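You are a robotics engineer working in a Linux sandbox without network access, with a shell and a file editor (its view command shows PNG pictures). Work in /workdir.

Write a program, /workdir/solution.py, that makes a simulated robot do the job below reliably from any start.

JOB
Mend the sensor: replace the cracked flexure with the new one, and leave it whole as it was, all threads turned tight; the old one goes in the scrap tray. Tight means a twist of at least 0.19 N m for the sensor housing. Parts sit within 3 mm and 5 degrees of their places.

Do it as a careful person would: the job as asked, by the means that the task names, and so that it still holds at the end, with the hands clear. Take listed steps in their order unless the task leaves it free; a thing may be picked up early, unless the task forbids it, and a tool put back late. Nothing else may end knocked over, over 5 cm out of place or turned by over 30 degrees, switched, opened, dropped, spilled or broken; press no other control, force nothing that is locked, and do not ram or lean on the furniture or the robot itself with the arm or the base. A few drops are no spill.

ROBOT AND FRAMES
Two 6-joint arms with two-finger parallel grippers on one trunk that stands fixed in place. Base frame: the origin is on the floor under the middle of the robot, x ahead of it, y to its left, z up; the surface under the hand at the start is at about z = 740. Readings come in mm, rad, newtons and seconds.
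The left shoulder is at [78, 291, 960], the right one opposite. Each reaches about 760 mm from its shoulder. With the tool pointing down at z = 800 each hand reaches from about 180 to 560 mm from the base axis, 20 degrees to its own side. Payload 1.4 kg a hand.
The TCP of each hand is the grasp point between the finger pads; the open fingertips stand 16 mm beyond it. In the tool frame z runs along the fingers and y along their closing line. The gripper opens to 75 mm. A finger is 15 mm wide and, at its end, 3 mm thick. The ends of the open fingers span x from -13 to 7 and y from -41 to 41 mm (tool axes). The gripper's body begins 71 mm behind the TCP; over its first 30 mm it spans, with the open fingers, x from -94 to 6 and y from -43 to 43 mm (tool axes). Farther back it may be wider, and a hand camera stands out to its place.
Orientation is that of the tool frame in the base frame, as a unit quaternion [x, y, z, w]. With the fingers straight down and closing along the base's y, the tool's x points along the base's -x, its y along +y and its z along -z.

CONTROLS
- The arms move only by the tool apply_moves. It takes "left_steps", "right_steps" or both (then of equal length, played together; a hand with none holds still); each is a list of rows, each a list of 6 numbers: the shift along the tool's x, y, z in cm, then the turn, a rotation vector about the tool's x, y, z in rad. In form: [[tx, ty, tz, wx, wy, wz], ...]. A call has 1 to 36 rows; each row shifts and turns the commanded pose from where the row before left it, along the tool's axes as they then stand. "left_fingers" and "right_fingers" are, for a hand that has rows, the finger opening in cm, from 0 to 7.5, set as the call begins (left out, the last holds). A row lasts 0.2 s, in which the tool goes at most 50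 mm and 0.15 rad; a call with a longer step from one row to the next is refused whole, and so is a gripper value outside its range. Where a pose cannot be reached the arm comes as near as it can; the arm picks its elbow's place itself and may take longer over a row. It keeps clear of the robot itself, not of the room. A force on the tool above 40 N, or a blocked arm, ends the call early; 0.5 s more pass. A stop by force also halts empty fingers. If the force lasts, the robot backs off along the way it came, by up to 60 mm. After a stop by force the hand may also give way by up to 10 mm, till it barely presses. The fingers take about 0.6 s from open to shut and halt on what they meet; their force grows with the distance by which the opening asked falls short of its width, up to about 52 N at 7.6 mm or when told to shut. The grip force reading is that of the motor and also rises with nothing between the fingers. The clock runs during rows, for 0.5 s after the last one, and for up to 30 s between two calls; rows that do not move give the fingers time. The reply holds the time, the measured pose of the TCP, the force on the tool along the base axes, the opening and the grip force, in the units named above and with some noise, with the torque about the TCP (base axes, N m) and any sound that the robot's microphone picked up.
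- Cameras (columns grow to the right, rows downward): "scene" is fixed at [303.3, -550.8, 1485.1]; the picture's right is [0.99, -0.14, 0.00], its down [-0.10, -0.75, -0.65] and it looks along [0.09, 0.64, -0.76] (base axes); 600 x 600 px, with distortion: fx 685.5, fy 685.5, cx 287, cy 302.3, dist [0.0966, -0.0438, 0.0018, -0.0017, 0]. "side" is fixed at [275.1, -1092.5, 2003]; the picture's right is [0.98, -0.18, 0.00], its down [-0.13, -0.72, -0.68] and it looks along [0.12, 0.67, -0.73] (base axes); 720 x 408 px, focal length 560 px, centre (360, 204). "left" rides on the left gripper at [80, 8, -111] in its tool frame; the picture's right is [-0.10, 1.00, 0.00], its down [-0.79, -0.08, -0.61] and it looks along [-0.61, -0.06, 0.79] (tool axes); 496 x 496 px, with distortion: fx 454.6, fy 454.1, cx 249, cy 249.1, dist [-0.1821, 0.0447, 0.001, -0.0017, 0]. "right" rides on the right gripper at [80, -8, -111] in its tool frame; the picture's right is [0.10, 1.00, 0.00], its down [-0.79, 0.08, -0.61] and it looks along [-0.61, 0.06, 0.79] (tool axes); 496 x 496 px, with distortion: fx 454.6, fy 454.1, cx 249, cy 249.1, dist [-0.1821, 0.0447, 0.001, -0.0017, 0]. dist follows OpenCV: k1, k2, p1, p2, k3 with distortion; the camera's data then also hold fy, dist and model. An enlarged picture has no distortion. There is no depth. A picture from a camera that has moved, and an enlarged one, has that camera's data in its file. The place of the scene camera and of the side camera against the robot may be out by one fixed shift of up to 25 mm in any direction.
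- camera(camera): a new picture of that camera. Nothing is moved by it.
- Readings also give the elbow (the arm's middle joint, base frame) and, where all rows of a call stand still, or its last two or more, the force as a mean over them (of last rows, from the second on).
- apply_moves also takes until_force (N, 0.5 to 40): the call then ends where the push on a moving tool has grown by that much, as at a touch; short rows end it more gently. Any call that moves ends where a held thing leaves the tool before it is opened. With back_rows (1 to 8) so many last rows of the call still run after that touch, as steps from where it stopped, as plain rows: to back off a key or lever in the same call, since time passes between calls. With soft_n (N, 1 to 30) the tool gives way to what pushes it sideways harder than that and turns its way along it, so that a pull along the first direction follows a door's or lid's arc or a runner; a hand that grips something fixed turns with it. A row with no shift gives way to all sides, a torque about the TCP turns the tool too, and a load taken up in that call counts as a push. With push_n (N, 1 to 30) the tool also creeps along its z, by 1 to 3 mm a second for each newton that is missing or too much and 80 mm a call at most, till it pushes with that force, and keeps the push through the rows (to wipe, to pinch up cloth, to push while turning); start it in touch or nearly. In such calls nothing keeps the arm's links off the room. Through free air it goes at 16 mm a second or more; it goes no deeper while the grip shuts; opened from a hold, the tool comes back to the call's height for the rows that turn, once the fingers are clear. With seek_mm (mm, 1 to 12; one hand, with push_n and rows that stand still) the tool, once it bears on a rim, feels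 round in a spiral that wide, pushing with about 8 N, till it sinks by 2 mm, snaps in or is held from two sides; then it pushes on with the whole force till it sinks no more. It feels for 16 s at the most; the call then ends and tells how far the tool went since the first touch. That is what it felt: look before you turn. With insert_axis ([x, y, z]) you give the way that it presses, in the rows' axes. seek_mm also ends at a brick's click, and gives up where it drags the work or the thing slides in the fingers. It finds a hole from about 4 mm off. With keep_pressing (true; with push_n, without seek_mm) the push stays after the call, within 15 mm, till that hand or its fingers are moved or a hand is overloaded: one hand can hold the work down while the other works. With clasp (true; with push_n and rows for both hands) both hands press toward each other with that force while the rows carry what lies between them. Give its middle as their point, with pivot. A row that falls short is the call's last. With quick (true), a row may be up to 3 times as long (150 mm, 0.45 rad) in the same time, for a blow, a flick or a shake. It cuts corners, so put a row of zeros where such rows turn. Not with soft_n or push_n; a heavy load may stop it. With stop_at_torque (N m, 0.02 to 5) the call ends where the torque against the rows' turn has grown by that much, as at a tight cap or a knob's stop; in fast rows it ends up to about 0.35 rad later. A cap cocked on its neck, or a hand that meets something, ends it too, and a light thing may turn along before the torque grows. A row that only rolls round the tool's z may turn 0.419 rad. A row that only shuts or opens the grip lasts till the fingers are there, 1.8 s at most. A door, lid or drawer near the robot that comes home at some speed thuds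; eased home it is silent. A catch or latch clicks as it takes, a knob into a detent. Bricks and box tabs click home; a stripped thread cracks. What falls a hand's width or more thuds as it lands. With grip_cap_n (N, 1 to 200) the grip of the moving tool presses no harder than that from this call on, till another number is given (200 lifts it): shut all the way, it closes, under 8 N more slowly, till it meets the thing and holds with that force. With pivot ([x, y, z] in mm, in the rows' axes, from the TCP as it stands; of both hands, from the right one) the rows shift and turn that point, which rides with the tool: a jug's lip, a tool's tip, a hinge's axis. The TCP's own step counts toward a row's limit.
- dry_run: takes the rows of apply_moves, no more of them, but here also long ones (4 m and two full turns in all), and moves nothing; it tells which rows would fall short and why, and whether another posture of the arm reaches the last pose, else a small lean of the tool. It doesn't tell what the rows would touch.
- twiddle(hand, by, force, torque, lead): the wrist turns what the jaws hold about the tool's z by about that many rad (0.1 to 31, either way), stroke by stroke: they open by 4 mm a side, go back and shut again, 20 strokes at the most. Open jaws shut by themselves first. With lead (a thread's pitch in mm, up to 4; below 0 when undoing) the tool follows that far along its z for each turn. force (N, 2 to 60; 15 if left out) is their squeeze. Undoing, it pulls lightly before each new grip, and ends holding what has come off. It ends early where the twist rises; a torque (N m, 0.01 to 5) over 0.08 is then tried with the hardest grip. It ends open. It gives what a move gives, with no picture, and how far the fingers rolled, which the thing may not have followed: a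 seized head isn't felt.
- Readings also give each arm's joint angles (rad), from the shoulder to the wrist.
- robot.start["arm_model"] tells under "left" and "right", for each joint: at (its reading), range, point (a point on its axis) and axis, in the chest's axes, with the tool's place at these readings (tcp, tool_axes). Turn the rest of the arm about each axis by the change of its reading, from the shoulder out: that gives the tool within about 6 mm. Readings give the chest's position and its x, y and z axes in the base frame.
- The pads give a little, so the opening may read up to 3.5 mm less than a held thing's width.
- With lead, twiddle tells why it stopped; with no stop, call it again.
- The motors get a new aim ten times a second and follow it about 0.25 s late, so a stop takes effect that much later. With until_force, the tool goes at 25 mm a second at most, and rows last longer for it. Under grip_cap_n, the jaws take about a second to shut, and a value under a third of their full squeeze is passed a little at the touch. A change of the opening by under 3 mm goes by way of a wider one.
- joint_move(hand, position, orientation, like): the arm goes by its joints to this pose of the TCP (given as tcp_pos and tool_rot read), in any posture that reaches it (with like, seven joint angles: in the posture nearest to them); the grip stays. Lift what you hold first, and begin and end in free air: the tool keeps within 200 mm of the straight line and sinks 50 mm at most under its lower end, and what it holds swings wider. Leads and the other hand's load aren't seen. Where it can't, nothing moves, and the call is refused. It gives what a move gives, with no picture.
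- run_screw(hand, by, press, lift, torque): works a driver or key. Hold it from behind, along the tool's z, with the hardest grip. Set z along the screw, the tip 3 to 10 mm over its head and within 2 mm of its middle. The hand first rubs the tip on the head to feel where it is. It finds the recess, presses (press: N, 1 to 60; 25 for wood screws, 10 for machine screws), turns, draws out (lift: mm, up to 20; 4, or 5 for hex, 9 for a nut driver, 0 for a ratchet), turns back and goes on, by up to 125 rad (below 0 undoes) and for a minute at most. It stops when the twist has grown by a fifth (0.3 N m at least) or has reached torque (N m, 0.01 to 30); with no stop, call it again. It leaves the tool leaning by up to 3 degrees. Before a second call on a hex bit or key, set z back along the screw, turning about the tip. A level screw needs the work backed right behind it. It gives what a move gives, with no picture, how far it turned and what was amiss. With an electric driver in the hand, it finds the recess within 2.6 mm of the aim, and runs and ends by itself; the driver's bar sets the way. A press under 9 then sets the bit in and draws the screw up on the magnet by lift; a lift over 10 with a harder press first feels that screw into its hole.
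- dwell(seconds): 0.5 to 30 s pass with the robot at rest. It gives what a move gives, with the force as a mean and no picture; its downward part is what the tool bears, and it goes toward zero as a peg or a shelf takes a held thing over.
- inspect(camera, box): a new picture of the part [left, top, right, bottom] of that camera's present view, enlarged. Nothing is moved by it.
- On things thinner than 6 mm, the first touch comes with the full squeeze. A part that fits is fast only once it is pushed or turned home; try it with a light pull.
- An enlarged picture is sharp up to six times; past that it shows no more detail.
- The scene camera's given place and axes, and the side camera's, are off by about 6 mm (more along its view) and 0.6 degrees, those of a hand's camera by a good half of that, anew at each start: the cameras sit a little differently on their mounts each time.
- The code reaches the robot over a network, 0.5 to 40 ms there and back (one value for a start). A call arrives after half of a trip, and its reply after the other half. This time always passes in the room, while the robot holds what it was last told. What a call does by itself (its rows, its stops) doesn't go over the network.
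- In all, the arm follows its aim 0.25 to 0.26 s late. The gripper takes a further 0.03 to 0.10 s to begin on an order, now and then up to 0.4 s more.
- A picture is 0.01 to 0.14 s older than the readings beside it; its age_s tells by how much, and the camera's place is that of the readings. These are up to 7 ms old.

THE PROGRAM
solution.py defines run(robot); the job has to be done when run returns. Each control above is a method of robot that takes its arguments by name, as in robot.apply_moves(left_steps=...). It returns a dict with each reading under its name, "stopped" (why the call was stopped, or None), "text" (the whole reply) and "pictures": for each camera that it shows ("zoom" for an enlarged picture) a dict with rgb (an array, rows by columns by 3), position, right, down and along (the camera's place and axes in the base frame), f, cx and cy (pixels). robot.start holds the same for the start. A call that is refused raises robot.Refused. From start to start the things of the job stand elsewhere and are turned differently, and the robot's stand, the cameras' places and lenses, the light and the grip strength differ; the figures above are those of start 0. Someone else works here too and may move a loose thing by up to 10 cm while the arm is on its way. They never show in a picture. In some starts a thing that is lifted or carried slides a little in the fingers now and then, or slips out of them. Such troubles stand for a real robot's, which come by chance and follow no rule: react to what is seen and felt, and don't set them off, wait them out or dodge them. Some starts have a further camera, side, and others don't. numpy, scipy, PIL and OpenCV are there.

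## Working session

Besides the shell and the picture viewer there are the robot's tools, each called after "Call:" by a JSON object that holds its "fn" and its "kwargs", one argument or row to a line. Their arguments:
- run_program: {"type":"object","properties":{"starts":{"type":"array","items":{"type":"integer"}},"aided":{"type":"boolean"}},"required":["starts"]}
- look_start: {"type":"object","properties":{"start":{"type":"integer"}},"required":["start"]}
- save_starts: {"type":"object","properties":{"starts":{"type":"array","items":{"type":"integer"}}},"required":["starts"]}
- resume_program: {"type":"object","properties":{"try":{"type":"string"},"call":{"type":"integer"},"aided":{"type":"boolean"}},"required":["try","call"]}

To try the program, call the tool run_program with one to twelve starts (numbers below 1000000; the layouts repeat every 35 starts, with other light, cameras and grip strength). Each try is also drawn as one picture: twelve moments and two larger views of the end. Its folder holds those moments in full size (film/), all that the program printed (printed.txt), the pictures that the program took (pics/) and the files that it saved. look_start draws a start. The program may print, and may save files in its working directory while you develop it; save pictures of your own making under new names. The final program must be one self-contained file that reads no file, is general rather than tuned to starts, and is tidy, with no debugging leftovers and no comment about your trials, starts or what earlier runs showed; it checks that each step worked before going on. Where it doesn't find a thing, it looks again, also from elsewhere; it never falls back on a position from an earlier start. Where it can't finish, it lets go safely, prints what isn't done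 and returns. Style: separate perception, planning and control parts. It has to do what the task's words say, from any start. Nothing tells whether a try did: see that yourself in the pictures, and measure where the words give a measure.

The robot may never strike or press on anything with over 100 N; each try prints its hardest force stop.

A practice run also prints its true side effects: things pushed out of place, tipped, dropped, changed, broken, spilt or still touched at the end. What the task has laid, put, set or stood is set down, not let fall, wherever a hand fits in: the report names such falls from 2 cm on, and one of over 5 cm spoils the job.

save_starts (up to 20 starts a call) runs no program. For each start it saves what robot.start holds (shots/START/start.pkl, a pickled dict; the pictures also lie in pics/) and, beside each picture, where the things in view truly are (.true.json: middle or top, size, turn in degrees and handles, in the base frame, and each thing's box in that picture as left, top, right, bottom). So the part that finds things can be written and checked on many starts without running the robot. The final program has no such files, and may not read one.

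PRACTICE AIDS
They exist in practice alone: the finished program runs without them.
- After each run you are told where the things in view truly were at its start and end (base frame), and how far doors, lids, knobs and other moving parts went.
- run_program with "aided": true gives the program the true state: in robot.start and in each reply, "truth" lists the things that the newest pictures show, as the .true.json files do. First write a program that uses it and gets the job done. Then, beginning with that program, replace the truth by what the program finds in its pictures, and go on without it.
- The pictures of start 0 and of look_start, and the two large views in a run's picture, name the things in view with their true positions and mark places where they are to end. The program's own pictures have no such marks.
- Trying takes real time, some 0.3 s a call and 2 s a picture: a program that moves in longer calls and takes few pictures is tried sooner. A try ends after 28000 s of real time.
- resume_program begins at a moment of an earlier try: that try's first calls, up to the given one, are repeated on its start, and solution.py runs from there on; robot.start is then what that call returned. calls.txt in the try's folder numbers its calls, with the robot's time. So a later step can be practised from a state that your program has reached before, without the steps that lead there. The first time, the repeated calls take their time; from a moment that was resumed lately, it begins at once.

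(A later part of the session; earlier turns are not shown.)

```bash
cd /workdir; cat src/g_job.py
```

```text
# ======================================================================== handling

GRIP, TURNING_GRIP, HARD_GRIP = 40, 28, 45  # N
TIGHT = 0.33  # N m as read: the twist asked for, the joints' friction and a reserve
NUDGES = [(0, 0), (0, 0), (1.6, 0), (-1.6, 0), (0, 1.6), (0, -1.6)]


class Fitter(Worker):
    """Takes, carries, sets down and screws the sensor's parts."""

    def grip(self, hand, pile, force):
        hand.close(force)
        if abs(hand.gap - pile.width + 0.8) > 2.5:
            gap = hand.gap
            self.planner.failed.append((hand.side, hand.pose))
            hand.open(pile.opening)
            raise Trouble(f"the fingers shut to {gap:.0f} mm, not on the {pile.name}")

    def approach(self, hand, pile, grasp, unsure=()):
        """Bring the open fingers round a pile, looking at it on the way."""
        planned, fitted = pile.T, pile not in self.bench.piles
        self.travel(hand, backed(planned @ grasp, FAR), pile.opening, [planned @ grasp])
        for back in (NEAR, 0.0, None):
            view = self.sight(hand, unsure)
            if not fitted and not self.observe(view, pile, 130 if back else 0):
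                if back is not None:
                    self.planner.failed.append((hand.side, planned @ grasp))
                    self.lose(pile)
                    raise Trouble(f"the {pile.name} is not where it was")
            change = offset(planned, pile.T)
            if norm(change[:3]) > 15 or norm(change[3:]) > 0.2:
                raise Trouble(f"the {pile.name} lies otherwise than was thought")
            if back is not None:
                hand.make_up()
                if hand.go(backed(pile.T @ grasp, back), 10 if back else 5, until_force=12):
                    self.planner.failed.append((hand.side, planned @ grasp))
                    hand.retreat(20)
                    raise Trouble(f"the fingers met something on the way to the {pile.name}")
        hand.settle(pile.T @ grasp, 1.0)
        note('at grasp', offset(pile.T @ grasp, hand.pose) * DEG)  #D

    def lift(self, hand, pile):
        """Take the gripped pile out of what it sits in."""
        bench = self.bench
        hand.load, hand.held = pile, centred(inv(hand.pose) @ pile.T, pile)
        pile.hints, pile.fallen, pile.misses = [Site("origin", pile.T, pile.depth)], False, 0
        bench.tower = [part for part in bench.tower if part not in pile.parts]
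        bench.piles = [other for other in bench.piles if other is not pile]
        top = hand.pose[2, 3] + pile.depth + 17
        for _ in range(4):
            if not hand.shift(top - hand.pose[2, 3], 5, until_force=15):
                self.sight(hand)
                return
            hand.aim = displaced(hand.aim, offset(hand.aim, hand.reading) * [1, 1, 0, 0, 0, 0])
        raise Trouble(f"the {pile.name} does not come free")

    def fetch(self, hand, pile, grasp):
        self.use(hand)
        self.approach(hand, pile, grasp)
        self.grip(hand, pile, GRIP)
        self.lift(hand, pile)

    def lower(self, hand, tool, beyond):
        """Go down towards the pose tool until the load bears. Returns how high over it that was."""
        for force, pace in ((8, 3), (10, 1.5), (13, 1.5), (13, 1.5), (13, 1.5)):
            before = hand.pose[2, 3]
            touched = hand.go(raised(tool, -beyond), pace, until_force=force)
            height = hand.pose[2, 3] - tool[2, 3]
            if not touched or height < 3 or (before - hand.pose[2, 3] < 2 and force > 10):
                break
        note('lowered', height, offset(tool, hand.pose) * DEG)  #D
        return height

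    def bring(self, hand, site, turn):
        """Carry the load to its site and lower it until it rests there."""
        pile, snug, planned = hand.load, site.kind in ("base", "spares"), site.T

        def tool(height, nudge=(0, 0)):
            return pose([*nudge, height]) @ spun(site.T, turn) @ inv(hand.held)

        def look():
            view = self.sight(hand)
            if site.kind in ("tray", "spares"):
                on_fixture = inv(getattr(self.bench, site.kind)) @ site.T
                if not self.observe_site(view, site.kind):
                    self.last_seen.append(site.T[:3, 3])
                    setattr(self.bench, site.kind, None)
                    raise Trouble(f"the {site.kind} is not where it was")
                site.T = getattr(self.bench, site.kind) @ on_fixture
                if apart(site.T, planned) > 20:
                    raise Trouble(f"the {site.kind} lies otherwise than was thought")
            hand.make_up()

        pile.hints.append(Site(site.kind, spun(site.T, turn), site.depth))
        inject(self, hand, backed(tool(site.depth + 12), 18))  #D
        self.travel(hand, backed(tool(site.depth + 12), 18), then=[tool(site.depth + 5), tool(-6)])
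        look()
        for nudge in NUDGES if snug else NUDGES[:1]:
            hand.go(tool(site.depth + 12, nudge), 8)
            if snug:
                look()
                hand.go(tool(site.depth + 4, nudge), 4)
                hand.settle(tool(site.depth + 4, nudge), height=False)
                if self.robot.truth: self.robot.camera(camera='scene'); note('over site', truth_of(self.robot, pile, hand.pose @ hand.held), offset(tool(site.depth + 4, nudge), hand.pose) * DEG)  #D
            height = self.lower(hand, tool(0, nudge), 7 if snug else 12)
            if height < (4.5 if snug else 7):
                return
            hand.shift(site.depth + 20 - height, 5)
        self.planner.failed.append((hand.side, tool(0)))
        pile.misses += 1
        raise Trouble(f"the {pile.name} does not go down into its place")

    def release(self, hand, depth):
        """Open the fingers where the load now rests."""
        pile, hand.load = hand.load, None
        pile.T, pile.depth = hand.pose @ hand.held, depth
        self.bench.piles.append(pile)
        hand.open(pile.opening)

    def put(self, hand, site, turn):
        """Set the load down in its site, and see that it stays there."""
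        pile = hand.load
        self.bring(hand, site, turn)
        self.release(hand, site.depth)
        if site.kind == "tray":
            pile.T = at_height(levelled(pile.T, (0, 0, 0)), TABLE + TRAY_FLOOR)
        hand.retreat(45)
        further = (self.look_at(pile.T[:3, 3], 210, swing) for swing in (0.0, 0.7))
        if not any(view and self.observe(view, pile) for view in itertools.chain([self.sight(hand)], further)):
            self.lose(pile)
            raise Trouble(f"the {pile.name} is not seen where it was put")

    # ---- the housing's thread

    def turner(self, hand, pitch, yaw):
        """The tool's pose round the housing, as far as that is now unscrewed."""
        height = HOUSING.seat + np.clip(self.bench.unscrewed * LEAD, 0, THREAD_LENGTH)
        return pose(self.bench.base[:3, 3] + height * UP) @ grasp_of(HOUSING, yaw, pitch)

    def swing(self, hand, pitch, yaw, push=0.0, held=True, **options):
        """Turn the tool round the housing to this yaw. Tells whether the twist asked for stopped it."""
        bench = self.bench
        start = yaw + wrap(yaw_of(hand.pose) - yaw) if abs(wrap(yaw_of(hand.pose) - yaw)) < 1 else self.unwound(hand)
        turns = np.linspace(0, yaw - start, int(abs(yaw - start) / 0.135) + 2)[1:]
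        hand.trim = np.zeros(6)
        stopped = hand.follow([raised(self.turner(hand, pitch, start + turn), held * turn * LEAD - push) for turn in turns],
                              **options)
        if held:
            bench.unscrewed += (self.unwound(hand) if stopped else yaw) - start
        return stopped

    def unwound(self, hand):
        bearing = hand.chain.bearing(self.bench.base[:3, 3])
        return bearing + wrap(yaw_of(hand.pose) - bearing)

    def regrip(self, hand, pitch, yaw, force, look=True):
        """Let go of the housing, turn the open fingers back to this yaw and take it again."""
        hand.open(75)
        self.swing(hand, pitch, yaw, held=False)
        if look:
            self.sight(hand, [HOUSING])
        hand.settle(self.turner(hand, pitch, yaw), 1.5)
        self.grip(hand, Pile([HOUSING], None), force)

    def reach_housing(self, hand, pitch, start, end):
        """Bring the open fingers round the housing, having seen the base from both ends of the stroke."""
        self.use(hand)
        for yaw in (end, (start + end) / 2):
            self.travel(hand, backed(self.turner(hand, pitch, yaw), FAR - 15), 75)
            self.sight(hand, [HOUSING] * (not self.bench.tight))
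        grasp = grasp_of(HOUSING, start, pitch)
        pile = Pile([HOUSING], self.turner(hand, pitch, start) @ inv(grasp))
        self.approach(hand, pile, grasp, [HOUSING] * (not self.bench.tight))
        return pile

    def unscrew(self):
        """Turn the housing to the left until a light pull frees it, then lift it off."""
        bench, full = self.bench, THREAD_LENGTH / LEAD
        hand, pitch, low, high = self.planner.choose_arc(self.hands, self.busy)
        pile = self.reach_housing(hand, pitch, low, high)
        self.grip(hand, pile, HARD_GRIP if bench.tight else TURNING_GRIP)
        bench.tight = False
        for stroke in range(24):
            nearly = bench.unscrewed + high - low > full - 2
            self.swing(hand, pitch, high, -2.5 * nearly, **({"stop_at_torque": 0.3} if nearly else {}))
            note('stroke', bench.unscrewed, hand.twist, truth_of(self.robot, pile, None, True))  #D
            if nearly:
                start = hand.pose[2, 3]
                hand.shift(13, 3, until_force=12)
                note('pull', hand.pose[2, 3] - start)  #D
                if hand.pose[2, 3] - start > 6:
                    pile.T = hand.pose @ inv(grasp_of(HOUSING, yaw_of(hand.pose), pitch))
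                    pile.depth = TABLE + PIN_TOP - pile.T[2, 3]
                    return self.lift(hand, pile)
                hand.go(self.turner(hand, pitch, self.unwound(hand)))
            if bench.unscrewed > full + 12:
                break
            self.regrip(hand, pitch, low, TURNING_GRIP, stroke < 2)
        hand.open(75)
        raise Trouble("the housing does not come off its thread")

    def start_thread(self, hand):
        """Set the held housing on its thread, with the wrist wound back for the first stroke."""
        bench, site = self.bench, self.bench.seat(HOUSING)
        _, pitch, low, high = self.planner.choose_arc([hand], hand)
        turn = self.planner.choose_site(hand, [site], (low + high) / 2)[1]
        if turn is None:
            raise Trouble("the housing cannot be brought to the base as it is held")
        self.bring(hand, site, turn)
        self.release(hand, site.depth)
        bench.tower.append(bench.piles.pop().foot)
        bench.unscrewed, bench.tight = THREAD_LENGTH / LEAD, False

    def screw(self):
        """Turn the housing to the right until it seats, then on until the twist shows it tight."""
        bench = self.bench
        hand, pitch, low, high = self.planner.choose_arc(self.hands, self.busy)
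        pile = self.reach_housing(hand, pitch, high, low)
        self.grip(hand, pile, TURNING_GRIP)
        for stroke in range(24):
            stopped = self.swing(hand, pitch, low, 2.0 * (stroke < 2), stop_at_torque=0.22)
            note('stroke', bench.unscrewed, hand.twist, stopped, truth_of(self.robot, pile, None, True))  #D
            if stopped and self.tighten(hand, pitch, low, high):
                hand.open(75)
                return self.check_seat(hand)
            if bench.unscrewed < -12:
                break
            self.regrip(hand, pitch, high, TURNING_GRIP, stroke < 2)
        hand.open(75)
        raise Trouble("the housing does not get tight")

    def check_seat(self, hand):
        """See that the tight housing has come all the way down; if not, take it off for a new start."""
        bench, pile = self.bench, Pile([HOUSING], raised(self.bench.base, HOUSING.seat))
        hand.retreat(FAR)
        seen = self.observe(self.sight(hand, [HOUSING]), pile)
        high = pile.T[2, 3] - TABLE - HOUSING.seat
        note('housing seat', seen, high, np.degrees(lean_of(pile.T)), bench.unscrewed)  #D
        if seen and high > 3.0 and bench.unscrewed > 6:
            self.unscrew()
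            raise Trouble("the housing jammed before it was home")
        bench.unscrewed, bench.tight = 0.0, True

    def tighten(self, hand, pitch, low, high):
        """Turn on against the resistance that was met. Tells whether the twist stays high enough."""
        if self.unwound(hand) < low + 0.7:
            self.regrip(hand, pitch, (low + high) / 2, TURNING_GRIP, False)
        twists = []
        for _ in range(3):
            self.swing(hand, pitch, self.unwound(hand) - 0.22)
            twists.append(hand.twist)
        note('tighten', twists, truth_of(self.robot, Pile([HOUSING], None), None, True))  #D
        return min(twists[1:]) > TIGHT


def centred(held, pile):
    """The pose of a pile in the tool's frame, with its middle drawn onto the fingers' middle."""
    return pose([0, -apply(held, (pile.foot.tip + 5) * UP)[1], 0]) @ held


# ============================================================================= job

MAX_STEPS, MAX_TROUBLES, MAX_REPEATS = 120, 16, 5


class Job(Fitter):
    """Works from the state of the bench towards the mended sensor, one checked step at a time."""

    def sites_for(self, pile):
        """Where a pile should go now; none if it is to wait on the table."""
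        bench = self.bench
        if pile.foot is OLD:
            return bench.tray_sites()
        due = OLD not in bench.tower and pile.foot is MENDED[len(bench.tower)] and pile.misses < 2
        due &= not any(other is not pile and apart(other.T, bench.base) < 60 for other in bench.astray())
        due &= bench.tight or HOUSING not in bench.tower
        due &= pile.foot is STYLUS or pile.T is None or lean_of(pile.T) < ON_SIDE
        return [bench.seat(pile.foot)] if due else [bench.site("spares")] if pile.foot is STYLUS else []

    def spots(self):
        """Free spots on the table; the hand looks round for more while there are none."""
        for x, y in ((-120, 90), (-120, -90), (90, -90), (90, 90)):
            spots = self.bench.free_spots()
            if spots and spots[0].price < 3.5:
                break
            self.look_at(apply(self.bench.base, [x, y, 0]), 300)
        return self.bench.free_spots()

    def choices(self, pile):
        """Lists of sites for a pile, the best first. Last of all it may be laid on its side, to be taken anew."""
        yield self.sites_for(pile)
        if pile.foot is STYLUS:
            yield [self.bench.site("spares")]
        spots = self.spots()
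        yield spots
        if spots and len(pile.parts) == 1 and lean_of(pile.T) > ON_SIDE:
            yield self.planner.prone_sites(pile.foot, spots)

    def take(self, pile):
        """Pick up a pile or, if it is hemmed in, one that stands in its way."""
        near = [other for other in self.bench.piles if other is not pile and other.T is not None
                and apart(other.T, pile.T) < 120 and not other.depth]
        for wanted in [pile, *sorted(near, key=lambda other: apart(other.T, pile.T))]:
            for sites in self.choices(wanted):
                hand, grasp = self.planner.choose_grasp(wanted, sites, self.busy)
                if hand:
                    return self.fetch(hand, wanted, grasp)
        if pile in self.bench.piles:
            self.lose(pile)
        raise Trouble(f"no hand can take the {pile.name}")

    def place(self, hand):
        """Bring the load to where it belongs or, failing that, to a free spot on the table."""
        bench, pile = self.bench, hand.load
        choices = (self.planner.choose_site(hand, sites) for sites in self.choices(pile))
        site, turn = next((choice for choice in choices if choice[0]), (None, None))
        if site is None:
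            pile.misses += 1
            raise Trouble(f"there is no room for the {pile.name}")
        if site.kind == "base" and pile.foot is HOUSING:
            return self.start_thread(hand)
        if site.kind == "table" and not pile.hints[0].depth:  # a detour, which is not to be made over and over
            self.planner.failed.append((hand.side, spun(site.T, turn) @ inv(hand.held)))
        self.put(hand, site, turn)
        if site.kind == "base":
            miss = offset(site.T, pile.T)
            note('seated', pile.name, miss * DEG)  #D
            if norm(miss[:2]) > 3 or abs(miss[2]) > 4.5 or lean_of(pile.T) > 0.07:
                raise Trouble(f"the {pile.name} does not sit right")
            bench.piles.remove(pile)
            bench.tower += pile.parts
            self.planner.failed.clear()
        elif pile.misses > 1 and pile.foot.pinned:
            self.lose(pile)  # its rings may not lie as was thought, so they are looked at afresh, one by one
        pile.misses = 0

    def take_off_top(self):
        bench = self.bench
        top, new, socket = bench.tower[-1], bench.pile_of(NEW), bench.site("spares")
        if top is HOUSING:
            self.spots()
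            return self.unscrew()
        if top is STYLUS and self.planner.hems_in(Pile([STYLUS], socket.T), new):
            return self.take(new)
        parts = [top] if top in (STYLUS, OLD) else bench.tower[1:]
        site = bench.seat(parts[0])
        self.take(Pile(parts, site.T, site.depth))

    def scrapped(self):
        pile, tray = self.bench.pile_of(OLD), self.bench.tray
        if pile is None or pile.T is None or tray is None:
            return False
        return np.abs(apply(inv(tray), pile.T[:3, 3])[:2]).max() < 32 and pile.T[2, 3] < TABLE + TRAY_FLOOR + 8

    def step(self):
        """Do what comes next. Tells whether anything was left to do."""
        bench, holder = self.bench, next((hand for hand in self.hands if hand.load), None)
        if self.must_search():
            self.search()
        elif holder:
            self.place(holder)
        elif bench.astray():
            self.take(bench.astray()[0])
        elif OLD in bench.tower:
            self.take_off_top()
        elif not self.scrapped():
            self.take(bench.pile_of(OLD))
        elif HOUSING in bench.tower and not bench.tight:
            self.screw()
        elif bench.tower != MENDED:
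            self.take(bench.pile_of(MENDED[len(bench.tower)]))
        else:
            return False
        return True

    def recover(self):
        """After a failed step: see whether each load is still in the fingers, and how."""
        for hand in self.hands:
            if hand.load:
                snapshot(self.robot, 'recover')  #D
                try:
                    hand.play([hand.aim] * 3)
                    if hand.gap > 3 and hand.load.misses < 3:
                        self.sight(hand)
                        continue
                except Trouble:
                    pass
                self.let_go(hand)
                snapshot(self.robot, 'lost')  #D

    def let_go(self, hand):
        """Count the load as missing. What is still in the fingers is set down by feel on a free spot."""
        pile = hand.load
        pile.T = hand.pose @ hand.held
        self.lose(pile)
        if hand.gap > 3:
            hand.held, hand.blind = inv(hand.pose) @ raised(pile.T, pile.foot.tip - pile.height), True
            try:
                site, turn = self.planner.choose_site(hand, self.spots())
                if site:
                    self.travel(hand, raised(spun(site.T, turn), 15) @ inv(hand.held))
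            except Trouble as trouble:
                print(f"The {pile.name} is set down where it is: {trouble}.")
            hand.load, hand.blind = None, False
            self.lower(hand, at_height(hand.pose, TABLE + 14), 0)
            self.last_seen.append(hand.pose[:3, 3])
        hand.load = None
        hand.open(pile.opening)
        hand.retreat(50)

    def undone(self):
        """What is still missing of the job, in words."""
        if self.bench is None or OLD in self.bench.tower:
            return ["the cracked flexure is still in the sensor"]
        left = [f"the {part.name} is not fitted" for part in MENDED if part not in self.bench.tower]
        left += ["the housing is not tight"] * (not self.bench.tight)
        return left + ["the cracked flexure is not in the scrap tray"] * (not self.scrapped())

    def work(self):
        if not self.bench:  #D
            self.find_sensor()  #D
        self.find_sensor()  #F
        troubles, shaken = collections.Counter(), False
        for _ in range(MAX_STEPS):
            try:
                if shaken:
                    self.recover()
                shaken = False
                note('=== STEP', [p.name for p in self.bench.tower], [(p.name, None if p.T is None else p.T[:3, 3].round(1)) for p in self.bench.piles], [h.load and h.load.name for h in self.hands]); checkpoint(self, CALLS[0])  #D
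                if not self.step():
                    return
            except MISHAPS as trouble:
                note('!!! TROUBLE', trouble, '' if isinstance(trouble, Trouble) else 'CRASH ' + __import__('traceback').format_exc())  #D
                troubles[str(trouble)] += getattr(trouble, "weight", 1.0)
                if sum(troubles.values()) > MAX_TROUBLES or troubles[str(trouble)] > MAX_REPEATS:
                    raise
                print(f"Trying again: {trouble}.")
                shaken = True
        raise Trouble("too many steps")

    def withdraw(self):
        for hand in self.hands:
            try:
                if hand.load:
                    self.let_go(hand)
                self.rest(hand)
            except MISHAPS as trouble:
                print(f"The {hand.side} hand stays where it is: {trouble}.")


def run(robot):
    robot = Counted(robot)  #D
    job = Job(robot) if not RESUME else resumed(robot)  #D
    job = Job(robot)  #F
    try:
        job.work()
        print("The sensor is mended and the cracked flexure lies in the scrap tray.")
    except MISHAPS as trouble:
        print(f"Given up: {trouble}. Not done: {'; '.join(job.undone())}.")
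    job.withdraw()
    note('END')  #D
```

```bash
cd /workdir; cat src/c_vision.py
```

```text
# ====================================================================== perception

class View:
    """A picture with its lens; place is the camera's pose in the work frame."""

    def __init__(self, picture):
        self.rgb = np.asarray(picture["rgb"])
        self.size = np.array(self.rgb.shape[1::-1])
        axes = np.array([picture["right"], picture["down"], picture["along"]], float).T
        self.place = pose(picture["position"], rot(rotvec(axes)))
        self.focal = np.array([picture["f"], picture.get("fy", picture["f"])], float)
        self.centre = np.array([picture["cx"], picture["cy"]], float) - 0.5
        self.dist = np.array(picture.get("dist", [0] * 5), float)
        self.image = balanced(cv2.GaussianBlur(np.sqrt(self.rgb.astype(np.float32) / 255), (0, 0), 0.7))
        self.ground = np.median(self.image[:self.size[1] // 2:4, ::4], (0, 1))
        self.blocked = np.zeros(self.rgb.shape[:2], np.uint8)

    def pixels(self, Q):
        """Pixels of points in the camera's frame."""
        depth = np.maximum(Q[..., 2], 1e-3)
        x, y = Q[..., 0] / depth, Q[..., 1] / depth
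        r = np.minimum(x * x + y * y, 1.2)
        k1, k2, p1, p2, k3 = self.dist
        gain = 1 + r * (k1 + r * (k2 + r * k3))
        bent = [x * gain + 2 * p1 * x * y + p2 * (r + 2 * x * x), y * gain + p1 * (r + 2 * y * y) + 2 * p2 * x * y]
        return np.clip(np.stack(bent, -1) * self.focal + self.centre, -2e4, 2e4)

    def project(self, points):
        """Pixels of points in the work frame."""
        return self.pixels(apply(inv(self.place), points))

    def shows(self, uv):
        """Which pixels lie in the picture and are not blocked."""
        inside = (uv > 3).all(-1) & (uv < self.size - 4).all(-1)
        ij = np.clip(np.round(uv), 0, self.size - 1).astype(int)
        return inside & (self.blocked[ij[..., 1], ij[..., 0]] == 0)

    def block(self, points):
        """Rule out the part of the picture that a convex body with these corners covers."""
        cv2.fillConvexPoly(self.blocked, cv2.convexHull(self.project(points).astype(np.int32)), 1)

    def without(self, bodies):
        """The same view with these bodies blocked too, as far as they lie ahead of the camera."""
        view = copy.copy(self)
        view.blocked = self.blocked.copy()
        for points in bodies:
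            if apply(inv(self.place), points)[:, 2].min() > 20:
                view.block(points)
        return view

    def aim_at(self, z):
        """The point at height z in the middle of the picture's upper half."""
        way = self.place[:3, :3] @ [0, -0.15, 1]
        return self.place[:3, 3] + way * (z - self.place[2, 3]) / min(way[2], -0.5)

    def sample(self, uv):
        u, v = np.moveaxis(uv, -1, 0).astype(np.float32)
        if not u.size:
            return np.zeros((*u.shape, 3), np.float32)
        return cv2.remap(self.image, u, v, cv2.INTER_LINEAR, borderMode=cv2.BORDER_REPLICATE)

    def from_above(self, centre, half, step):
        """The level through centre, redrawn as seen from above: its points, their colours, which are seen."""
        ticks = np.arange(-(half // step), half // step + 1) * step
        points = np.stack(np.meshgrid(ticks, ticks, [0], indexing="ij"), -1)[:, :, 0] + np.asarray(centre, float)
        uv = self.project(points)
        return points, self.sample(uv), self.shows(uv)

    def edge_near(self, uv, normals, polarity, reach):
        """Distance along each normal to the best edge, and that edge's contrast."""
        count = int(np.ceil(reach * 2)) + 3
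        steps = np.arange(-count, count + 1) * 0.5
        grid, along = uv[:, None] + steps[None, :, None] * normals[:, None], normals[:, None, ::-1] * [-1, 1]
        profile = sum(self.sample(grid + a * along) for a in (-1.5, 0, 1.5)) / 3
        slope, steps = profile[:, 2:] - profile[:, :-2], steps[1:-1]
        size = np.where(slope.sum(2) * polarity[:, None] < 0, 0, np.linalg.norm(slope, axis=2) / np.sqrt(3))
        peak = np.zeros(size.shape, bool)
        peak[:, 1:-1] = (size[:, 1:-1] >= size[:, :-2]) & (size[:, 1:-1] > size[:, 2:])
        best = np.argmax(peak * size * np.exp(-(steps / reach) ** 2), 1).clip(1, len(steps) - 2)
        rows = np.arange(len(best))
        a, b, c = size[rows, best - 1], size[rows, best], size[rows, best + 1]
        between = np.clip(0.25 * (a - c) / np.minimum(a - 2 * b + c, -1e-9), -0.5, 0.5)
        return steps[best] + between, b * peak[rows, best]


# ---- edge models: each maps the eye, in the model's frame, to edge points, their outward
# normals and their polarity (1: brighter outside, 0: either)

def edge_set(groups):
    """Join groups of (points, normals, polarity, which of them count)."""
    return (np.vstack([P[keep] for P, _, _, keep in groups]), np.vstack([N[keep] for _, N, _, keep in groups]),
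            np.concatenate([np.full(int(keep.sum()), float(sign)) for _, _, sign, keep in groups]))


def round_model(solids, marks=(), screens=(), boxes=()):
    """Cylinders with marks on them; screens hide edges, boxes are dark against the table."""
    rims = {}
    for solid in solids:
        for z in solid.rims():
            rims.setdefault((round(solid.radius / 2 - 0.1), round(z)), round_mark(solid.radius - 0.05, z, solid.xy))
    level, out = joined([*rims.values(), *marks])

    def model(eye):
        P, N = joined([(level, across(level, out, eye)), *(solid.sides(eye) for solid in solids)])
        groups = [(P, N, 0, in_sight(P, eye, solids, -0.45) & in_sight(P, eye, screens, 0.2))]
        for box in boxes:
            P, N = box.outline(eye)
            others = [*solids, *screens, *(b for b in boxes if b is not box)]
            groups.append((P, N, 1, in_sight(P, eye, others, 1.5, np.inf)))
        return edge_set(groups)
    return model


def base_model(tower, unsure=()):
    """The base with the parts on it; the unsure ones only hide what lies behind them."""
    sure = [part for part in tower if part not in unsure]
    screens = [Cylinder(solid.radius + 1, solid.low, solid.high + 6) for solid in stacked(list(unsure), 0)[0]]
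    solids, marks = stacked(sure, 0) if HOUSING not in unsure else ([], [])
    return round_model([COLLAR, *([] if HOUSING in tower else PINS), *solids], marks, [BOSS, *screens], PLATE)


FINGER_EDGES = [((3.9, 0, 16), (-3.5, 0, 16), 5, (0, -1, 0)), ((-6.2, 0, 14.8), (-20.9, 0, -2.4), 16, (0, -1, 0)),
                ((6, 3.27, 12.9), (6, 7.3, -9.2), 12, (0, 1, 0)), ((5.6, 0.8, 16.2), (5.8, 1.8, 16.4), 3, (0, 0, 1))]
FINGER_HULLS = [[(7, -0.5, 17.5), (-6, -0.5, 17.5), (7, 3.6, 17.5), (7, 9, -13), (7, -0.5, -13), (-31, -0.5, -13)],
                [(7, 8.5, -11), (7, -0.5, -11), (-29, -0.5, -11), (7, 33, -62), (7, -0.5, -62), (-72, -0.5, -62)]]
PALM = [(x, y, z) for x in (-90, 8) for y in (-50, 50) for z in (-62, -70)]


def on_finger(points, gap, side):
    return (np.asarray(points, float) + [0, gap / 2, 0]) * [1, side, 1]


def finger_model(gap):
    def model(eye):
        groups = []
        for side, (a, b, count, out) in itertools.product((-1, 1), FINGER_EDGES):
            P = on_finger(np.linspace(a, b, count), gap, side)
            N = unit(np.cross(P[-1] - P[0], P - eye))
            groups.append((P, N * np.sign(N @ (np.array(out) * [1, side, 1]))[:, None], 1, np.ones(count, bool)))
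        return edge_set(groups)
    return model


def block_gripper(view, tool, gap):
    for side, hull in itertools.product((-1, 1), FINGER_HULLS):
        view.block(apply(tool, on_finger(hull, gap, side)))
    view.block(apply(tool, PALM))


# ---- fitting a model to a picture

def spread(*deviations):
    return np.diag(np.square(deviations))


def turned(doubt, R):
    """The covariance of three shifts and three turns, in the axes that R leads to."""
    axes = np.kron(np.eye(2), R)
    return axes @ doubt @ axes.T


class Fit:
    """Pose T of a model in the work frame, found by drawing its edges onto the picture's.

    The guess holds with the covariance doubt (three shifts, three turns about the point pivot,
    in the model's axes). share tells how many of the edges in view were found.
    """

    def __init__(self, view, model, guess, doubt, reaches, pivot=(0, 0, 0), start=np.zeros(6)):
        pivot, prior, camera = np.array(pivot, float), np.linalg.inv(doubt), inv(view.place)
        self.T, self.share, self.count, self.cov = self.stepped(guess, start, pivot), 0.0, 0, doubt
        slack = max(0.8, 0.33 * view.focal[0] / max(50.0, norm(apply(camera @ guess, pivot))))
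        for reach in np.array(reaches) * slack / 0.8:
            P, uv, normals, polarity = self.edges(view, model)
            if len(P) < 12:
                return
            shift, contrast = view.edge_near(uv, normals, polarity, reach)
            found, trust = uv + shift[:, None] * normals, np.clip((contrast - 0.004) / 0.016, 0, 1)
            for scale in np.maximum(reach * np.array([0.5, 0.4, 0.3]), 0.6 * slack):
                local = camera @ self.T
                Q = apply(local, P)
                uv = view.pixels(Q)
                miss = ((found - uv) * normals).sum(1)
                G = ((view.pixels(Q + 0.01 * local[:3, :3].T[:, None]) - uv) * normals).sum(2).T / 0.01
                J, weight = np.c_[G, np.cross(P - pivot, G)], trust / (1 + (miss / scale) ** 2) ** 2 / scale ** 2
                drift = inv(guess) @ self.T
                H = J.T @ (J * weight[:, None]) + prior
                pull = prior @ np.r_[apply(drift, pivot) - pivot, rotvec(drift[:3, :3])]
                self.T = self.stepped(self.T, np.linalg.solve(H, J.T @ (weight * miss) - pull), pivot)
        good = (np.abs(((found - view.project(apply(self.T, P))) * normals).sum(1)) < 1.3 * slack) & (trust > 0.15)
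        self.points, self.good = P, good
        if pull @ doubt @ pull < 30:
            self.share, self.count, self.cov = good.mean(), int(good.sum()), np.linalg.inv(H)

    @staticmethod
    def stepped(T, step, pivot):
        return T @ pose(step[:3] + pivot, rot(step[3:])) @ pose(-pivot)

    def holds(self, share, count):
        return self.share >= share and self.count >= count

    @property
    def merit(self):
        return self.count * self.share ** 2

    def edges(self, view, model):
        local = inv(view.place) @ self.T
        P, N, polarity = model(inv(local)[:3, 3])
        Q, M = apply(local, P), N @ local[:3, :3].T
        uv = view.pixels(Q)
        normals = unit(view.pixels(Q + 0.1 * unit(np.cross(M, Q))) - uv)[:, ::-1] * [1, -1]
        normals *= np.sign(((view.pixels(Q + 0.1 * M) - uv) * normals).sum(1))[:, None]
        seen = view.shows(uv) & (Q[:, 2] > 10)
        return P[seen], uv[seen], normals[seen], polarity[seen]


NARROW, WIDE = (4, 3, 2, 1.5, 1.5), (14, 10, 7, 5, 3, 2, 1.5, 1.5)


def best_of(fits):
    return max(fits, key=lambda fit: fit.merit, default=None)


def best_fit(view, model, guess, doubt, pivot=(0, 0, 0), tries=8, enough=0.85, credit=lambda T: 1.0):
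    """Fit from the guess and from poses scattered round it, until one explains the picture well.

    credit rates a pose by other signs than the edges.
    """
    rng, best = np.random.default_rng(0), None
    scattered = ((WIDE[1:], 0.7 * rng.multivariate_normal(np.zeros(6), doubt)) for _ in range(tries))
    for reaches, start in [(NARROW, np.zeros(6)), (WIDE, np.zeros(6)), *scattered]:
        if start.any() and best.share > enough:
            break
        fit = Fit(view, model, guess, doubt, reaches, pivot, start)
        fit.share *= credit(fit.T)
        best = best_of([best or fit, fit])
    return best


def fit_mount(view, mount, gap):
    """The tool as its own camera sees it, from the outline of the open fingers."""
    doubt, tool = spread(4, 4, 4, 0.003, 0.003, 0.003), view.place @ inv(mount)
    return best_of([Fit(view, finger_model(gap), tool, doubt, WIDE[2:], mount[:3, 3], np.r_[shift, 0, 0, 0])
                    for shift in itertools.product((-5, 0, 5), (-4, 0, 4), (-4, 4))])


# ---- colours

TABLE_HUES = (0.12, -0.19)


def hues(colours):
    """log(red / green) and log(blue / green)."""
    level = np.log(colours ** 2 + 0.008)
    return level[..., 0] - level[..., 1], level[..., 2] - level[..., 1]


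def balanced(image):
    """The picture without its colour cast, which the table shows."""
    red, blue = hues(image)
    table = (np.abs(red - TABLE_HUES[0]) < 0.3) & (np.abs(blue - TABLE_HUES[1]) < 0.3) & (image.mean(2) > 0.45)
    if table.mean() < 0.05:
        return image
    cast = np.array([np.median(red[table]) - TABLE_HUES[0], 0, np.median(blue[table]) - TABLE_HUES[1]])
    return image * np.exp(-cast / 2).astype(np.float32)


def coloured(view, colours, name):
    """Which colours from the view are of this kind."""
    red, blue = hues(colours)
    kinds = {"red": red > 0.65, "blue": (red < -0.2) & (blue > 0.1), "green": (red < -0.12) & (blue <= 0.1),
             "warm": (red > 0.12) & (red <= 0.65) & (blue < -0.38)}
    kinds["plain"] = ~np.any(list(kinds.values()), 0)
    kinds["pale"] = kinds["plain"] & (colours.mean(-1) > 0.6 * view.ground.mean())
    kinds["ruby"] = kinds["red"] | ((red > 0.4) & ~kinds["warm"])  # so small that it mixes with what is round it
    return kinds[name]


def colour_share(view, points, name):
    uv = view.project(points)
    uv = uv[view.shows(uv)]
    return coloured(view, view.sample(uv[None])[0], name).mean() if len(uv) > 3 else np.nan


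def skin(part, eye):
    """Points of a part that show its colour from eye, in its own frame."""
    if part is STYLUS:
        points = RUBY.centre + 2.0 * RUBY.sides(eye)[1]
        seen = in_sight(points, eye, part.solids[:-1], 0.4)
        return points[seen] if seen.any() else points
    ends = [circle(part.body.radius - 2.5, 40) + z * UP for z in (0, part.height) if part.pinned or z == 0]
    points = np.vstack([circle(part.body.radius, 60) + part.middle, *ends])
    return points[in_sight(points, eye, part.solids, -0.45)]


def colours_match(view, pile, T):
    """Whether each part of the pile shows its colour, were the pile at T."""
    eye = apply(inv(T), view.place[:3, 3])
    if pile.foot is STYLUS:
        shaft = apply(T, np.outer(np.arange(36, 80, 2), UP))
        return likeness(view, STYLUS, T) > 0.85 and colour_share(view, shaft, "plain") > 0.5
    for part in pile.parts:
        rise = (part.seat - pile.foot.seat) * UP
        points = skin(part, eye - rise) + rise
        if colour_share(view, apply(T, points[in_sight(points, eye, pile.solids, -0.45)]), part.colour) < 0.25:
            return False
    if pile.foot is HOUSING:
        return lid_matches(view, T, eye)
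    return abs(unit(eye - pile.foot.middle)[2]) > 0.25  # seen edge-on, a ring looks like any block


def striking(view, colours, name):
    """Which colours are of this kind and unlike the table's."""
    return coloured(view, colours, name) & (np.linalg.norm(colours - view.ground, axis=-1) > 0.07)


def likeness(view, part, T):
    """From 0 to 1: how much more the part's colour shows on it than just outside its outline, were it at T."""
    def share(points):
        uv = view.project(apply(T, points))
        return striking(view, view.sample(uv[None])[0], part.colour)[view.shows(uv)].sum() / max(view.shows(uv).sum(), 4)

    eye, solid = apply(inv(T), view.place[:3, 3]), RUBY if part is STYLUS else part.body
    P, N = RUBY.sides(eye) if part is STYLUS else round_model([solid])(eye)[:2]
    outside = P + 2.5 * N
    return 0.5 + (share(skin(part, eye)) - share(outside[in_sight(outside, eye, [solid], 1.0, np.inf)])) / 2


def lid_matches(view, T, eye):
    """Whether an end of the housing shows, and is pale if it is the lid, or blue or dark if it is the mouth."""
    lid = eye[2] > HOUSING.middle[2]
    face = circle(17, 24) + lid * HOUSING.height * UP
    uv = view.project(apply(T, face))
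    if unit(eye - face.mean(0))[2] * (1 if lid else -1) < 0.15 or view.shows(uv).sum() < 8:
        return False
    colours = view.sample(uv[view.shows(uv)][None])[0]
    pale = (hues(colours)[0] > -0.3) & (colours.mean(1) > 0.3)
    return (pale == lid).mean() > 0.7


# ---- finding things from a rough idea of where they are

def peaks(score, count, spacing):
    """Indices of the highest, well separated values in a stack of maps."""
    top, found = score.max(0), []
    for _ in range(count):
        i, j = np.unravel_index(np.argmax(top), top.shape)
        found.append((int(np.argmax(score[:, i, j])), i, j, top[i, j]))
        top[max(0, i - spacing):i + spacing, max(0, j - spacing):j + spacing] = -np.inf
    return found


def match_outline(view, mark, centre, half, yaws=(0.0,), step=1.0, count=4):
    """Places and yaws near centre at which the picture has edges like the level outline mark."""
    (P, out), centre = mark, np.array(centre, float)
    pad, bins = int(np.abs(P[:, :2]).max() * 1.42 / step) + 2, 12
    points, colours, seen = view.from_above(centre + P[0, 2] * UP, half + pad * step, step)
    slopes = np.stack([cv2.Sobel(colours, cv2.CV_32F, k, 1 - k) for k in (0, 1)], -1) / 8
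    slopes = np.take_along_axis(slopes, np.linalg.norm(slopes, axis=3).argmax(2)[..., None, None], 2)[:, :, 0]
    size, angle = np.linalg.norm(slopes, axis=2), np.arctan2(slopes[..., 1], slopes[..., 0])
    size = size / (size + 0.012) * cv2.erode(seen.astype(np.uint8), np.ones((3, 3)))
    maps = [cv2.GaussianBlur((size * np.cos(2 * (angle - k * np.pi / bins))).astype(np.float32), (0, 0), 0.6)
            for k in range(bins)]
    maps = [(m + cv2.dilate(m, np.ones((3, 3)))) / 2 for m in maps]
    width = len(points) - 2 * pad
    score = np.zeros((len(yaws), width, width), np.float32)
    for k, yaw in enumerate(yaws):
        cells = np.round(P @ rot(yaw * UP).T / step).astype(int) + pad
        kinds = np.round((np.arctan2(out[:, 1], out[:, 0]) + yaw) * bins / np.pi).astype(int) % bins
        for (i, j, _), kind in zip(cells, kinds):
            score[k] += maps[kind][i:i + width, j:j + width]
    return [(upright([*points[i + pad, j + pad, :2], centre[2]], yaws[k]), value / len(P))
            for k, i, j, value in peaks(score, count, int(6 / step) + 1) if value / len(P) > 0.08]


def match_patch(view, colour, size, z, centre, half, step=3.0):
    """Pose on the table of a rectangle of this colour near centre, and how well it matches."""
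    points, colours, seen = view.from_above([*centre[:2], z], half + max(size), step)
    votes = np.where(coloured(view, colours, colour), 1, -1).astype(np.float32) * seen
    ticks = np.arange(-int(norm(size) / step) - 5, int(norm(size) / step) + 6) * step
    cells = np.stack(np.meshgrid(ticks, ticks, indexing="ij"), -1)
    yaws, score = np.arange(0, np.pi / 2 if size[0] == size[1] else np.pi, np.pi / 36), []
    for yaw in yaws:
        excess = (np.abs(cells @ rot(yaw * UP)[:2, :2]) - size).max(-1)
        kernel = np.where(excess < 0, 1, np.where(excess < 15, -1, 0)).astype(np.float32)
        score.append(cv2.filter2D(votes, -1, kernel / np.abs(kernel).sum(), borderType=cv2.BORDER_CONSTANT))
    k, i, j, value = peaks(np.array(score), 1, 1)[0]
    return upright([*points[i, j, :2], TABLE], yaws[k]), value


def find_base(view, tower, yaws, unsure=()):
    """The sensor's base anywhere in the picture, though the camera's place is only roughly known."""
    points, colours, seen = view.from_above([*view.aim_at(TABLE)[:2], TABLE + 12], 380, 4.0)
    if not seen.any():
        return None
    light = colours.mean(2)
    dark = cv2.blur(((light < 0.8 * np.median(light[seen])) & seen).astype(np.float32), (25, 25))
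    around = cv2.blur(((light < 0.8 * np.median(light[seen])) & seen).astype(np.float32), (45, 45))
    model, fits = base_model(tower, unsure), []
    for _, i, j, _ in peaks((dark - around)[None], 3, 20):
        found = [match for dz in (-14, 0, 14) for match in match_outline(
            view, polygon_mark(PLATE_OUTLINE, 8, 4), slid(view, points[i, j], TABLE + dz), 56, yaws, 2.0, 1)]
        for T, _ in sorted(found, key=lambda match: -match[1])[:2]:
            fits.append(best_fit(view, model, T, spread(6, 6, 10, 0.06, 0.06, 0.06), tries=5))
        if fits and best_of(fits).share > 0.8 and best_of(fits).count > 150:
            break
    return best_of(fits)


def slid(view, point, z):
    """The point at height z on the same line of sight."""
    eye = view.place[:3, 3]
    return eye + (point - eye) * (z - eye[2]) / (point[2] - eye[2])


def screens_of(pile, depth):
    """What hides the foot of a pile that sits so deep in its place."""
    return [Cylinder(SOCKET.radius, 0, depth)] if pile.foot is STYLUS and depth else []


def fit_pile(view, pile, T, doubt, screens=(), tries=6):
    """Refine the pose T of a pile; doubt is given in the work frame's axes.

    In a stack, the gauge board's green band tells the rings' edges apart.
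    """
    def credit(T):
        if GAUGE not in pile.parts or len(pile.parts) == 1:
            return 1.0
        out, height = circle(1.0, 40), GAUGE.seat - pile.foot.seat
        out = out[out @ unit(apply(inv(T), view.place[:3, 3])) > 0.25]
        band = np.vstack([out * GAUGE.body.radius + (height + z) * UP for z in (3, 9)])
        return 0.55 + 0.6 * np.nan_to_num(colour_share(view, apply(T, band), "green"), nan=0.75)

    model = round_model(pile.solids, pile.marks, screens)
    return best_fit(view, model, T, turned(doubt, T[:3, :3].T), pile.foot.middle, tries, credit=credit)


def rightly_turned(view, pile, fit):
    """The fit of a ring, turned about its axis if the pin holes show clearly better elsewhere."""
    doubt = spread(0.7, 0.7, 0.7, 0.015, 0.015, 0.12)
    turns = [np.pi / 2] if fit.share > 0.82 or fit.share < 0.45 else np.arange(1, 12) * np.pi / 12
    other = best_of(fit_pile(view, pile, spun(fit.T, turn), doubt, tries=0) for turn in turns)
    return other if other.merit > 1.12 * fit.merit else fit


def find_standing(view, pile, centre, half, lean, yaw):
    """Fits of a pile that stands within half of centre, its yaw given as near to yaw as its symmetry lets."""
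    top = pile.parts[-1]
    face, rise = top.body, top.seat - pile.foot.seat
    rim = round_mark(face.radius - 0.2, face.high + rise)
    pattern = joined([rim, *((P + rise * UP, out) for P, out in top.marks if P[0, 2] > 0)])
    yaws = yaw + np.arange(-12, 12) * np.pi / 24 if top.pinned else (yaw,)
    for rough, _ in match_outline(view, rim if top.pinned else pattern, centre, half, count=3 if half < 60 else 8):
        for T, _ in match_outline(view, pattern, rough[:3, 3], 3, yaws, count=1):
            crosswise = spun(T, wrap(yaw_of(T) + np.pi / 2 - yaw, np.pi) + yaw - yaw_of(T))
            for guess in [T, crosswise] if top.pinned else [T, top.overturned(T)] if top is HOUSING else [T]:
                if colours_match(view, pile, guess):
                    yield fit_pile(view, pile, guess, spread(4, 4, 5, lean, lean, 0.1), tries=2)


def find_lying(view, pile, centre, half):
    """Fits of a part that lies on its side or leans, tried in all directions round each patch of its colour."""
    part = pile.foot
    size, count, lean = (5, 48, 0.05) if part is STYLUS else (35, 8, 0.2) if part.pinned else (35, 24, 0.05)
    leaning = [pose(z * UP) @ part.tilted(angle) for z, angle in ((18, 0.4), (27, 0.8), (30, 1.15)) if part.pinned]
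    points, colours, seen = view.from_above([*centre[:2], TABLE + part.body.radius], half, 1.5)
    votes = (striking(view, colours, part.colour) & seen).astype(np.float32)
    too_wide = cv2.morphologyEx(votes, cv2.MORPH_OPEN, np.ones((2 * size + 5, 2 * size + 5)))
    votes *= 1 - cv2.dilate(too_wide, np.ones((15, 15)))
    score = cv2.blur(votes, (size, size)) - cv2.blur(votes, (3 * size, 3 * size))
    for _, i, j, value in peaks(score[None], 3, 2 * size):
        rough = []
        for stance, turn in itertools.product([part.prone, *leaning], range(count * (value > 0.2))):
            T = upright([*points[i, j, :2], TABLE], turn * 2 * np.pi / count) @ stance
            spot = apply(T, skin(part, apply(inv(T), view.place[:3, 3])).mean(0))
            T = pose(slid(view, points[i, j], spot[2]) - spot) @ T
            rough.append(fit_pile(view, pile, T, spread(7, 7, 5, lean, lean, 4 / count), tries=0))
        rough = ranked(view, part, [fit for fit in rough if colours_match(view, pile, fit.T)])
        for fit, turn in itertools.product(rough[:3], np.arange(6 if part.pinned else 1) * np.pi / 6):
            yield fit_pile(view, pile, spun(fit.T, turn), spread(4, 4, 5, 0.12, 0.12, 0.12), tries=4 * (turn == 0))


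def ranked(view, part, fits):
    return sorted(fits, key=lambda fit: -fit.merit * likeness(view, part, fit.T) ** 4)


def right_way_up(view, pile, fit):
    """The fit of a fallen gauge board, turned over if the face in view bears no gauges."""
    gauges = np.array([[*corners.mean(0), GAUGE.height] for corners in GAUGES])
    if pile.foot is GAUGE and colour_share(view, apply(fit.T, gauges), "green") > 0.7:
        return fit_pile(view, pile, GAUGE.overturned(fit.T), spread(1, 1, 2, 0.03, 0.03, 0.03), tries=0)
    return fit


def find_pile(view, pile, centre, half, yaw=0.0):
    """A pile within half of centre; a fallen one may also lie on other parts, lean on them or lie on its side."""
    fits, heights = [], (2, 13, 24) if pile.fallen and pile.foot.pinned else (2,)

    def candidates():
        for z in heights:
            yield from find_standing(view, pile, [*centre[:2], TABLE + z], half, 0.1 + 0.05 * pile.fallen, yaw)
        if pile.fallen and not any(fit.holds(0.78, 60) for fit in fits):
            yield from find_lying(view, pile, centre, half)

    for fit in candidates():
        if colours_match(view, pile, fit.T) and -12 < apply(fit.T, pile.hull())[:, 2].min() - TABLE < 35:
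            fits.append(fit)
            if fit.holds(0.85, 60):
                break
    return right_way_up(view, pile, ranked(view, pile.foot, fits)[0]) if fits else None


def fit_spares(view, T, strict=False):
    """Refine the spares board's pose. Its socket must fit if it is in view, and be in view if strict."""
    model = round_model([SOCKET], [round_mark(SOCKET_BORE, SOCKET.high, SOCKET.xy)], boxes=[SPARES])
    fit = best_fit(view, model, T, spread(4, 4, 3, 0.015, 0.015, 0.05), np.r_[SOCKET.xy, SOCKET.high], 4, 0.78)
    if fit.share:
        socket = fit.good[fit.points[:, 2] > SPARES.top + 2]
        fit.share *= socket.sum() >= (20 if strict else min(20, 0.4 * len(socket) - 6))
    return fit


def fit_tray(view, T):
    """Refine the tray's pose by the outline of its red against the table."""
    box, stencil = Box((-55, -55, 0), (55, 55, TRAY_WALL), 1.0), copy.copy(view)
    red = cv2.morphologyEx(np.clip(hues(view.image)[0], 0.35, 0.85), cv2.MORPH_CLOSE, np.ones((15, 15)))
    stencil.image = cv2.merge([cv2.GaussianBlur(1 - red, (0, 0), 1.0)] * 3)

    def model(eye):
        P, N = box.outline(eye)
        return edge_set([(P, N, 1, np.abs(P[:, :2]).min(1) < 44)])
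    doubt = spread(8, 8, 3, 0.015, 0.015, 0.08)
    fit = best_of([Fit(stencil, model, T, doubt, reaches) for reaches in (WIDE, (45, 30, 20, *WIDE))])
    if not colour_share(view, apply(fit.T, circle(42, 40) + TRAY_FLOOR * UP), "red") > 0.6:
        fit.share = 0.0
    return fit


def bare_table(view, base, half, step):
    """Which cells of a grid round the base the picture shows as plain, empty table.

    Plain patches that lie wholly far from the base belong to the leaflet, the floor or the wall.
    """
    points, colours, seen = view.from_above(base[:3, 3], half, step)
    colours = cv2.GaussianBlur(colours, (0, 0), 0.6)
    (red, blue), light = hues(colours), np.log(colours.mean(2) + 1e-3)
    beige = seen & (red > 0.02) & (red < 0.4) & (blue < -0.08) & (blue > -0.42)
    if beige.sum() < 100:
        return beige & False
    alike = np.hypot(red - np.median(red[beige]), blue - np.median(blue[beige])) < 0.1
    smooth = cv2.morphologyEx(light, cv2.MORPH_GRADIENT, np.ones((3, 3))) < 0.08
    plain = seen & alike & smooth & (light > np.median(light[beige]) - 0.3)
    patches = cv2.connectedComponents(plain.astype(np.uint8), connectivity=4)[1]
    near = (np.abs(apply(inv(base), points)[..., :2]) < (140, 300)).all(-1)
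    return np.isin(patches, patches[plain & near])
```

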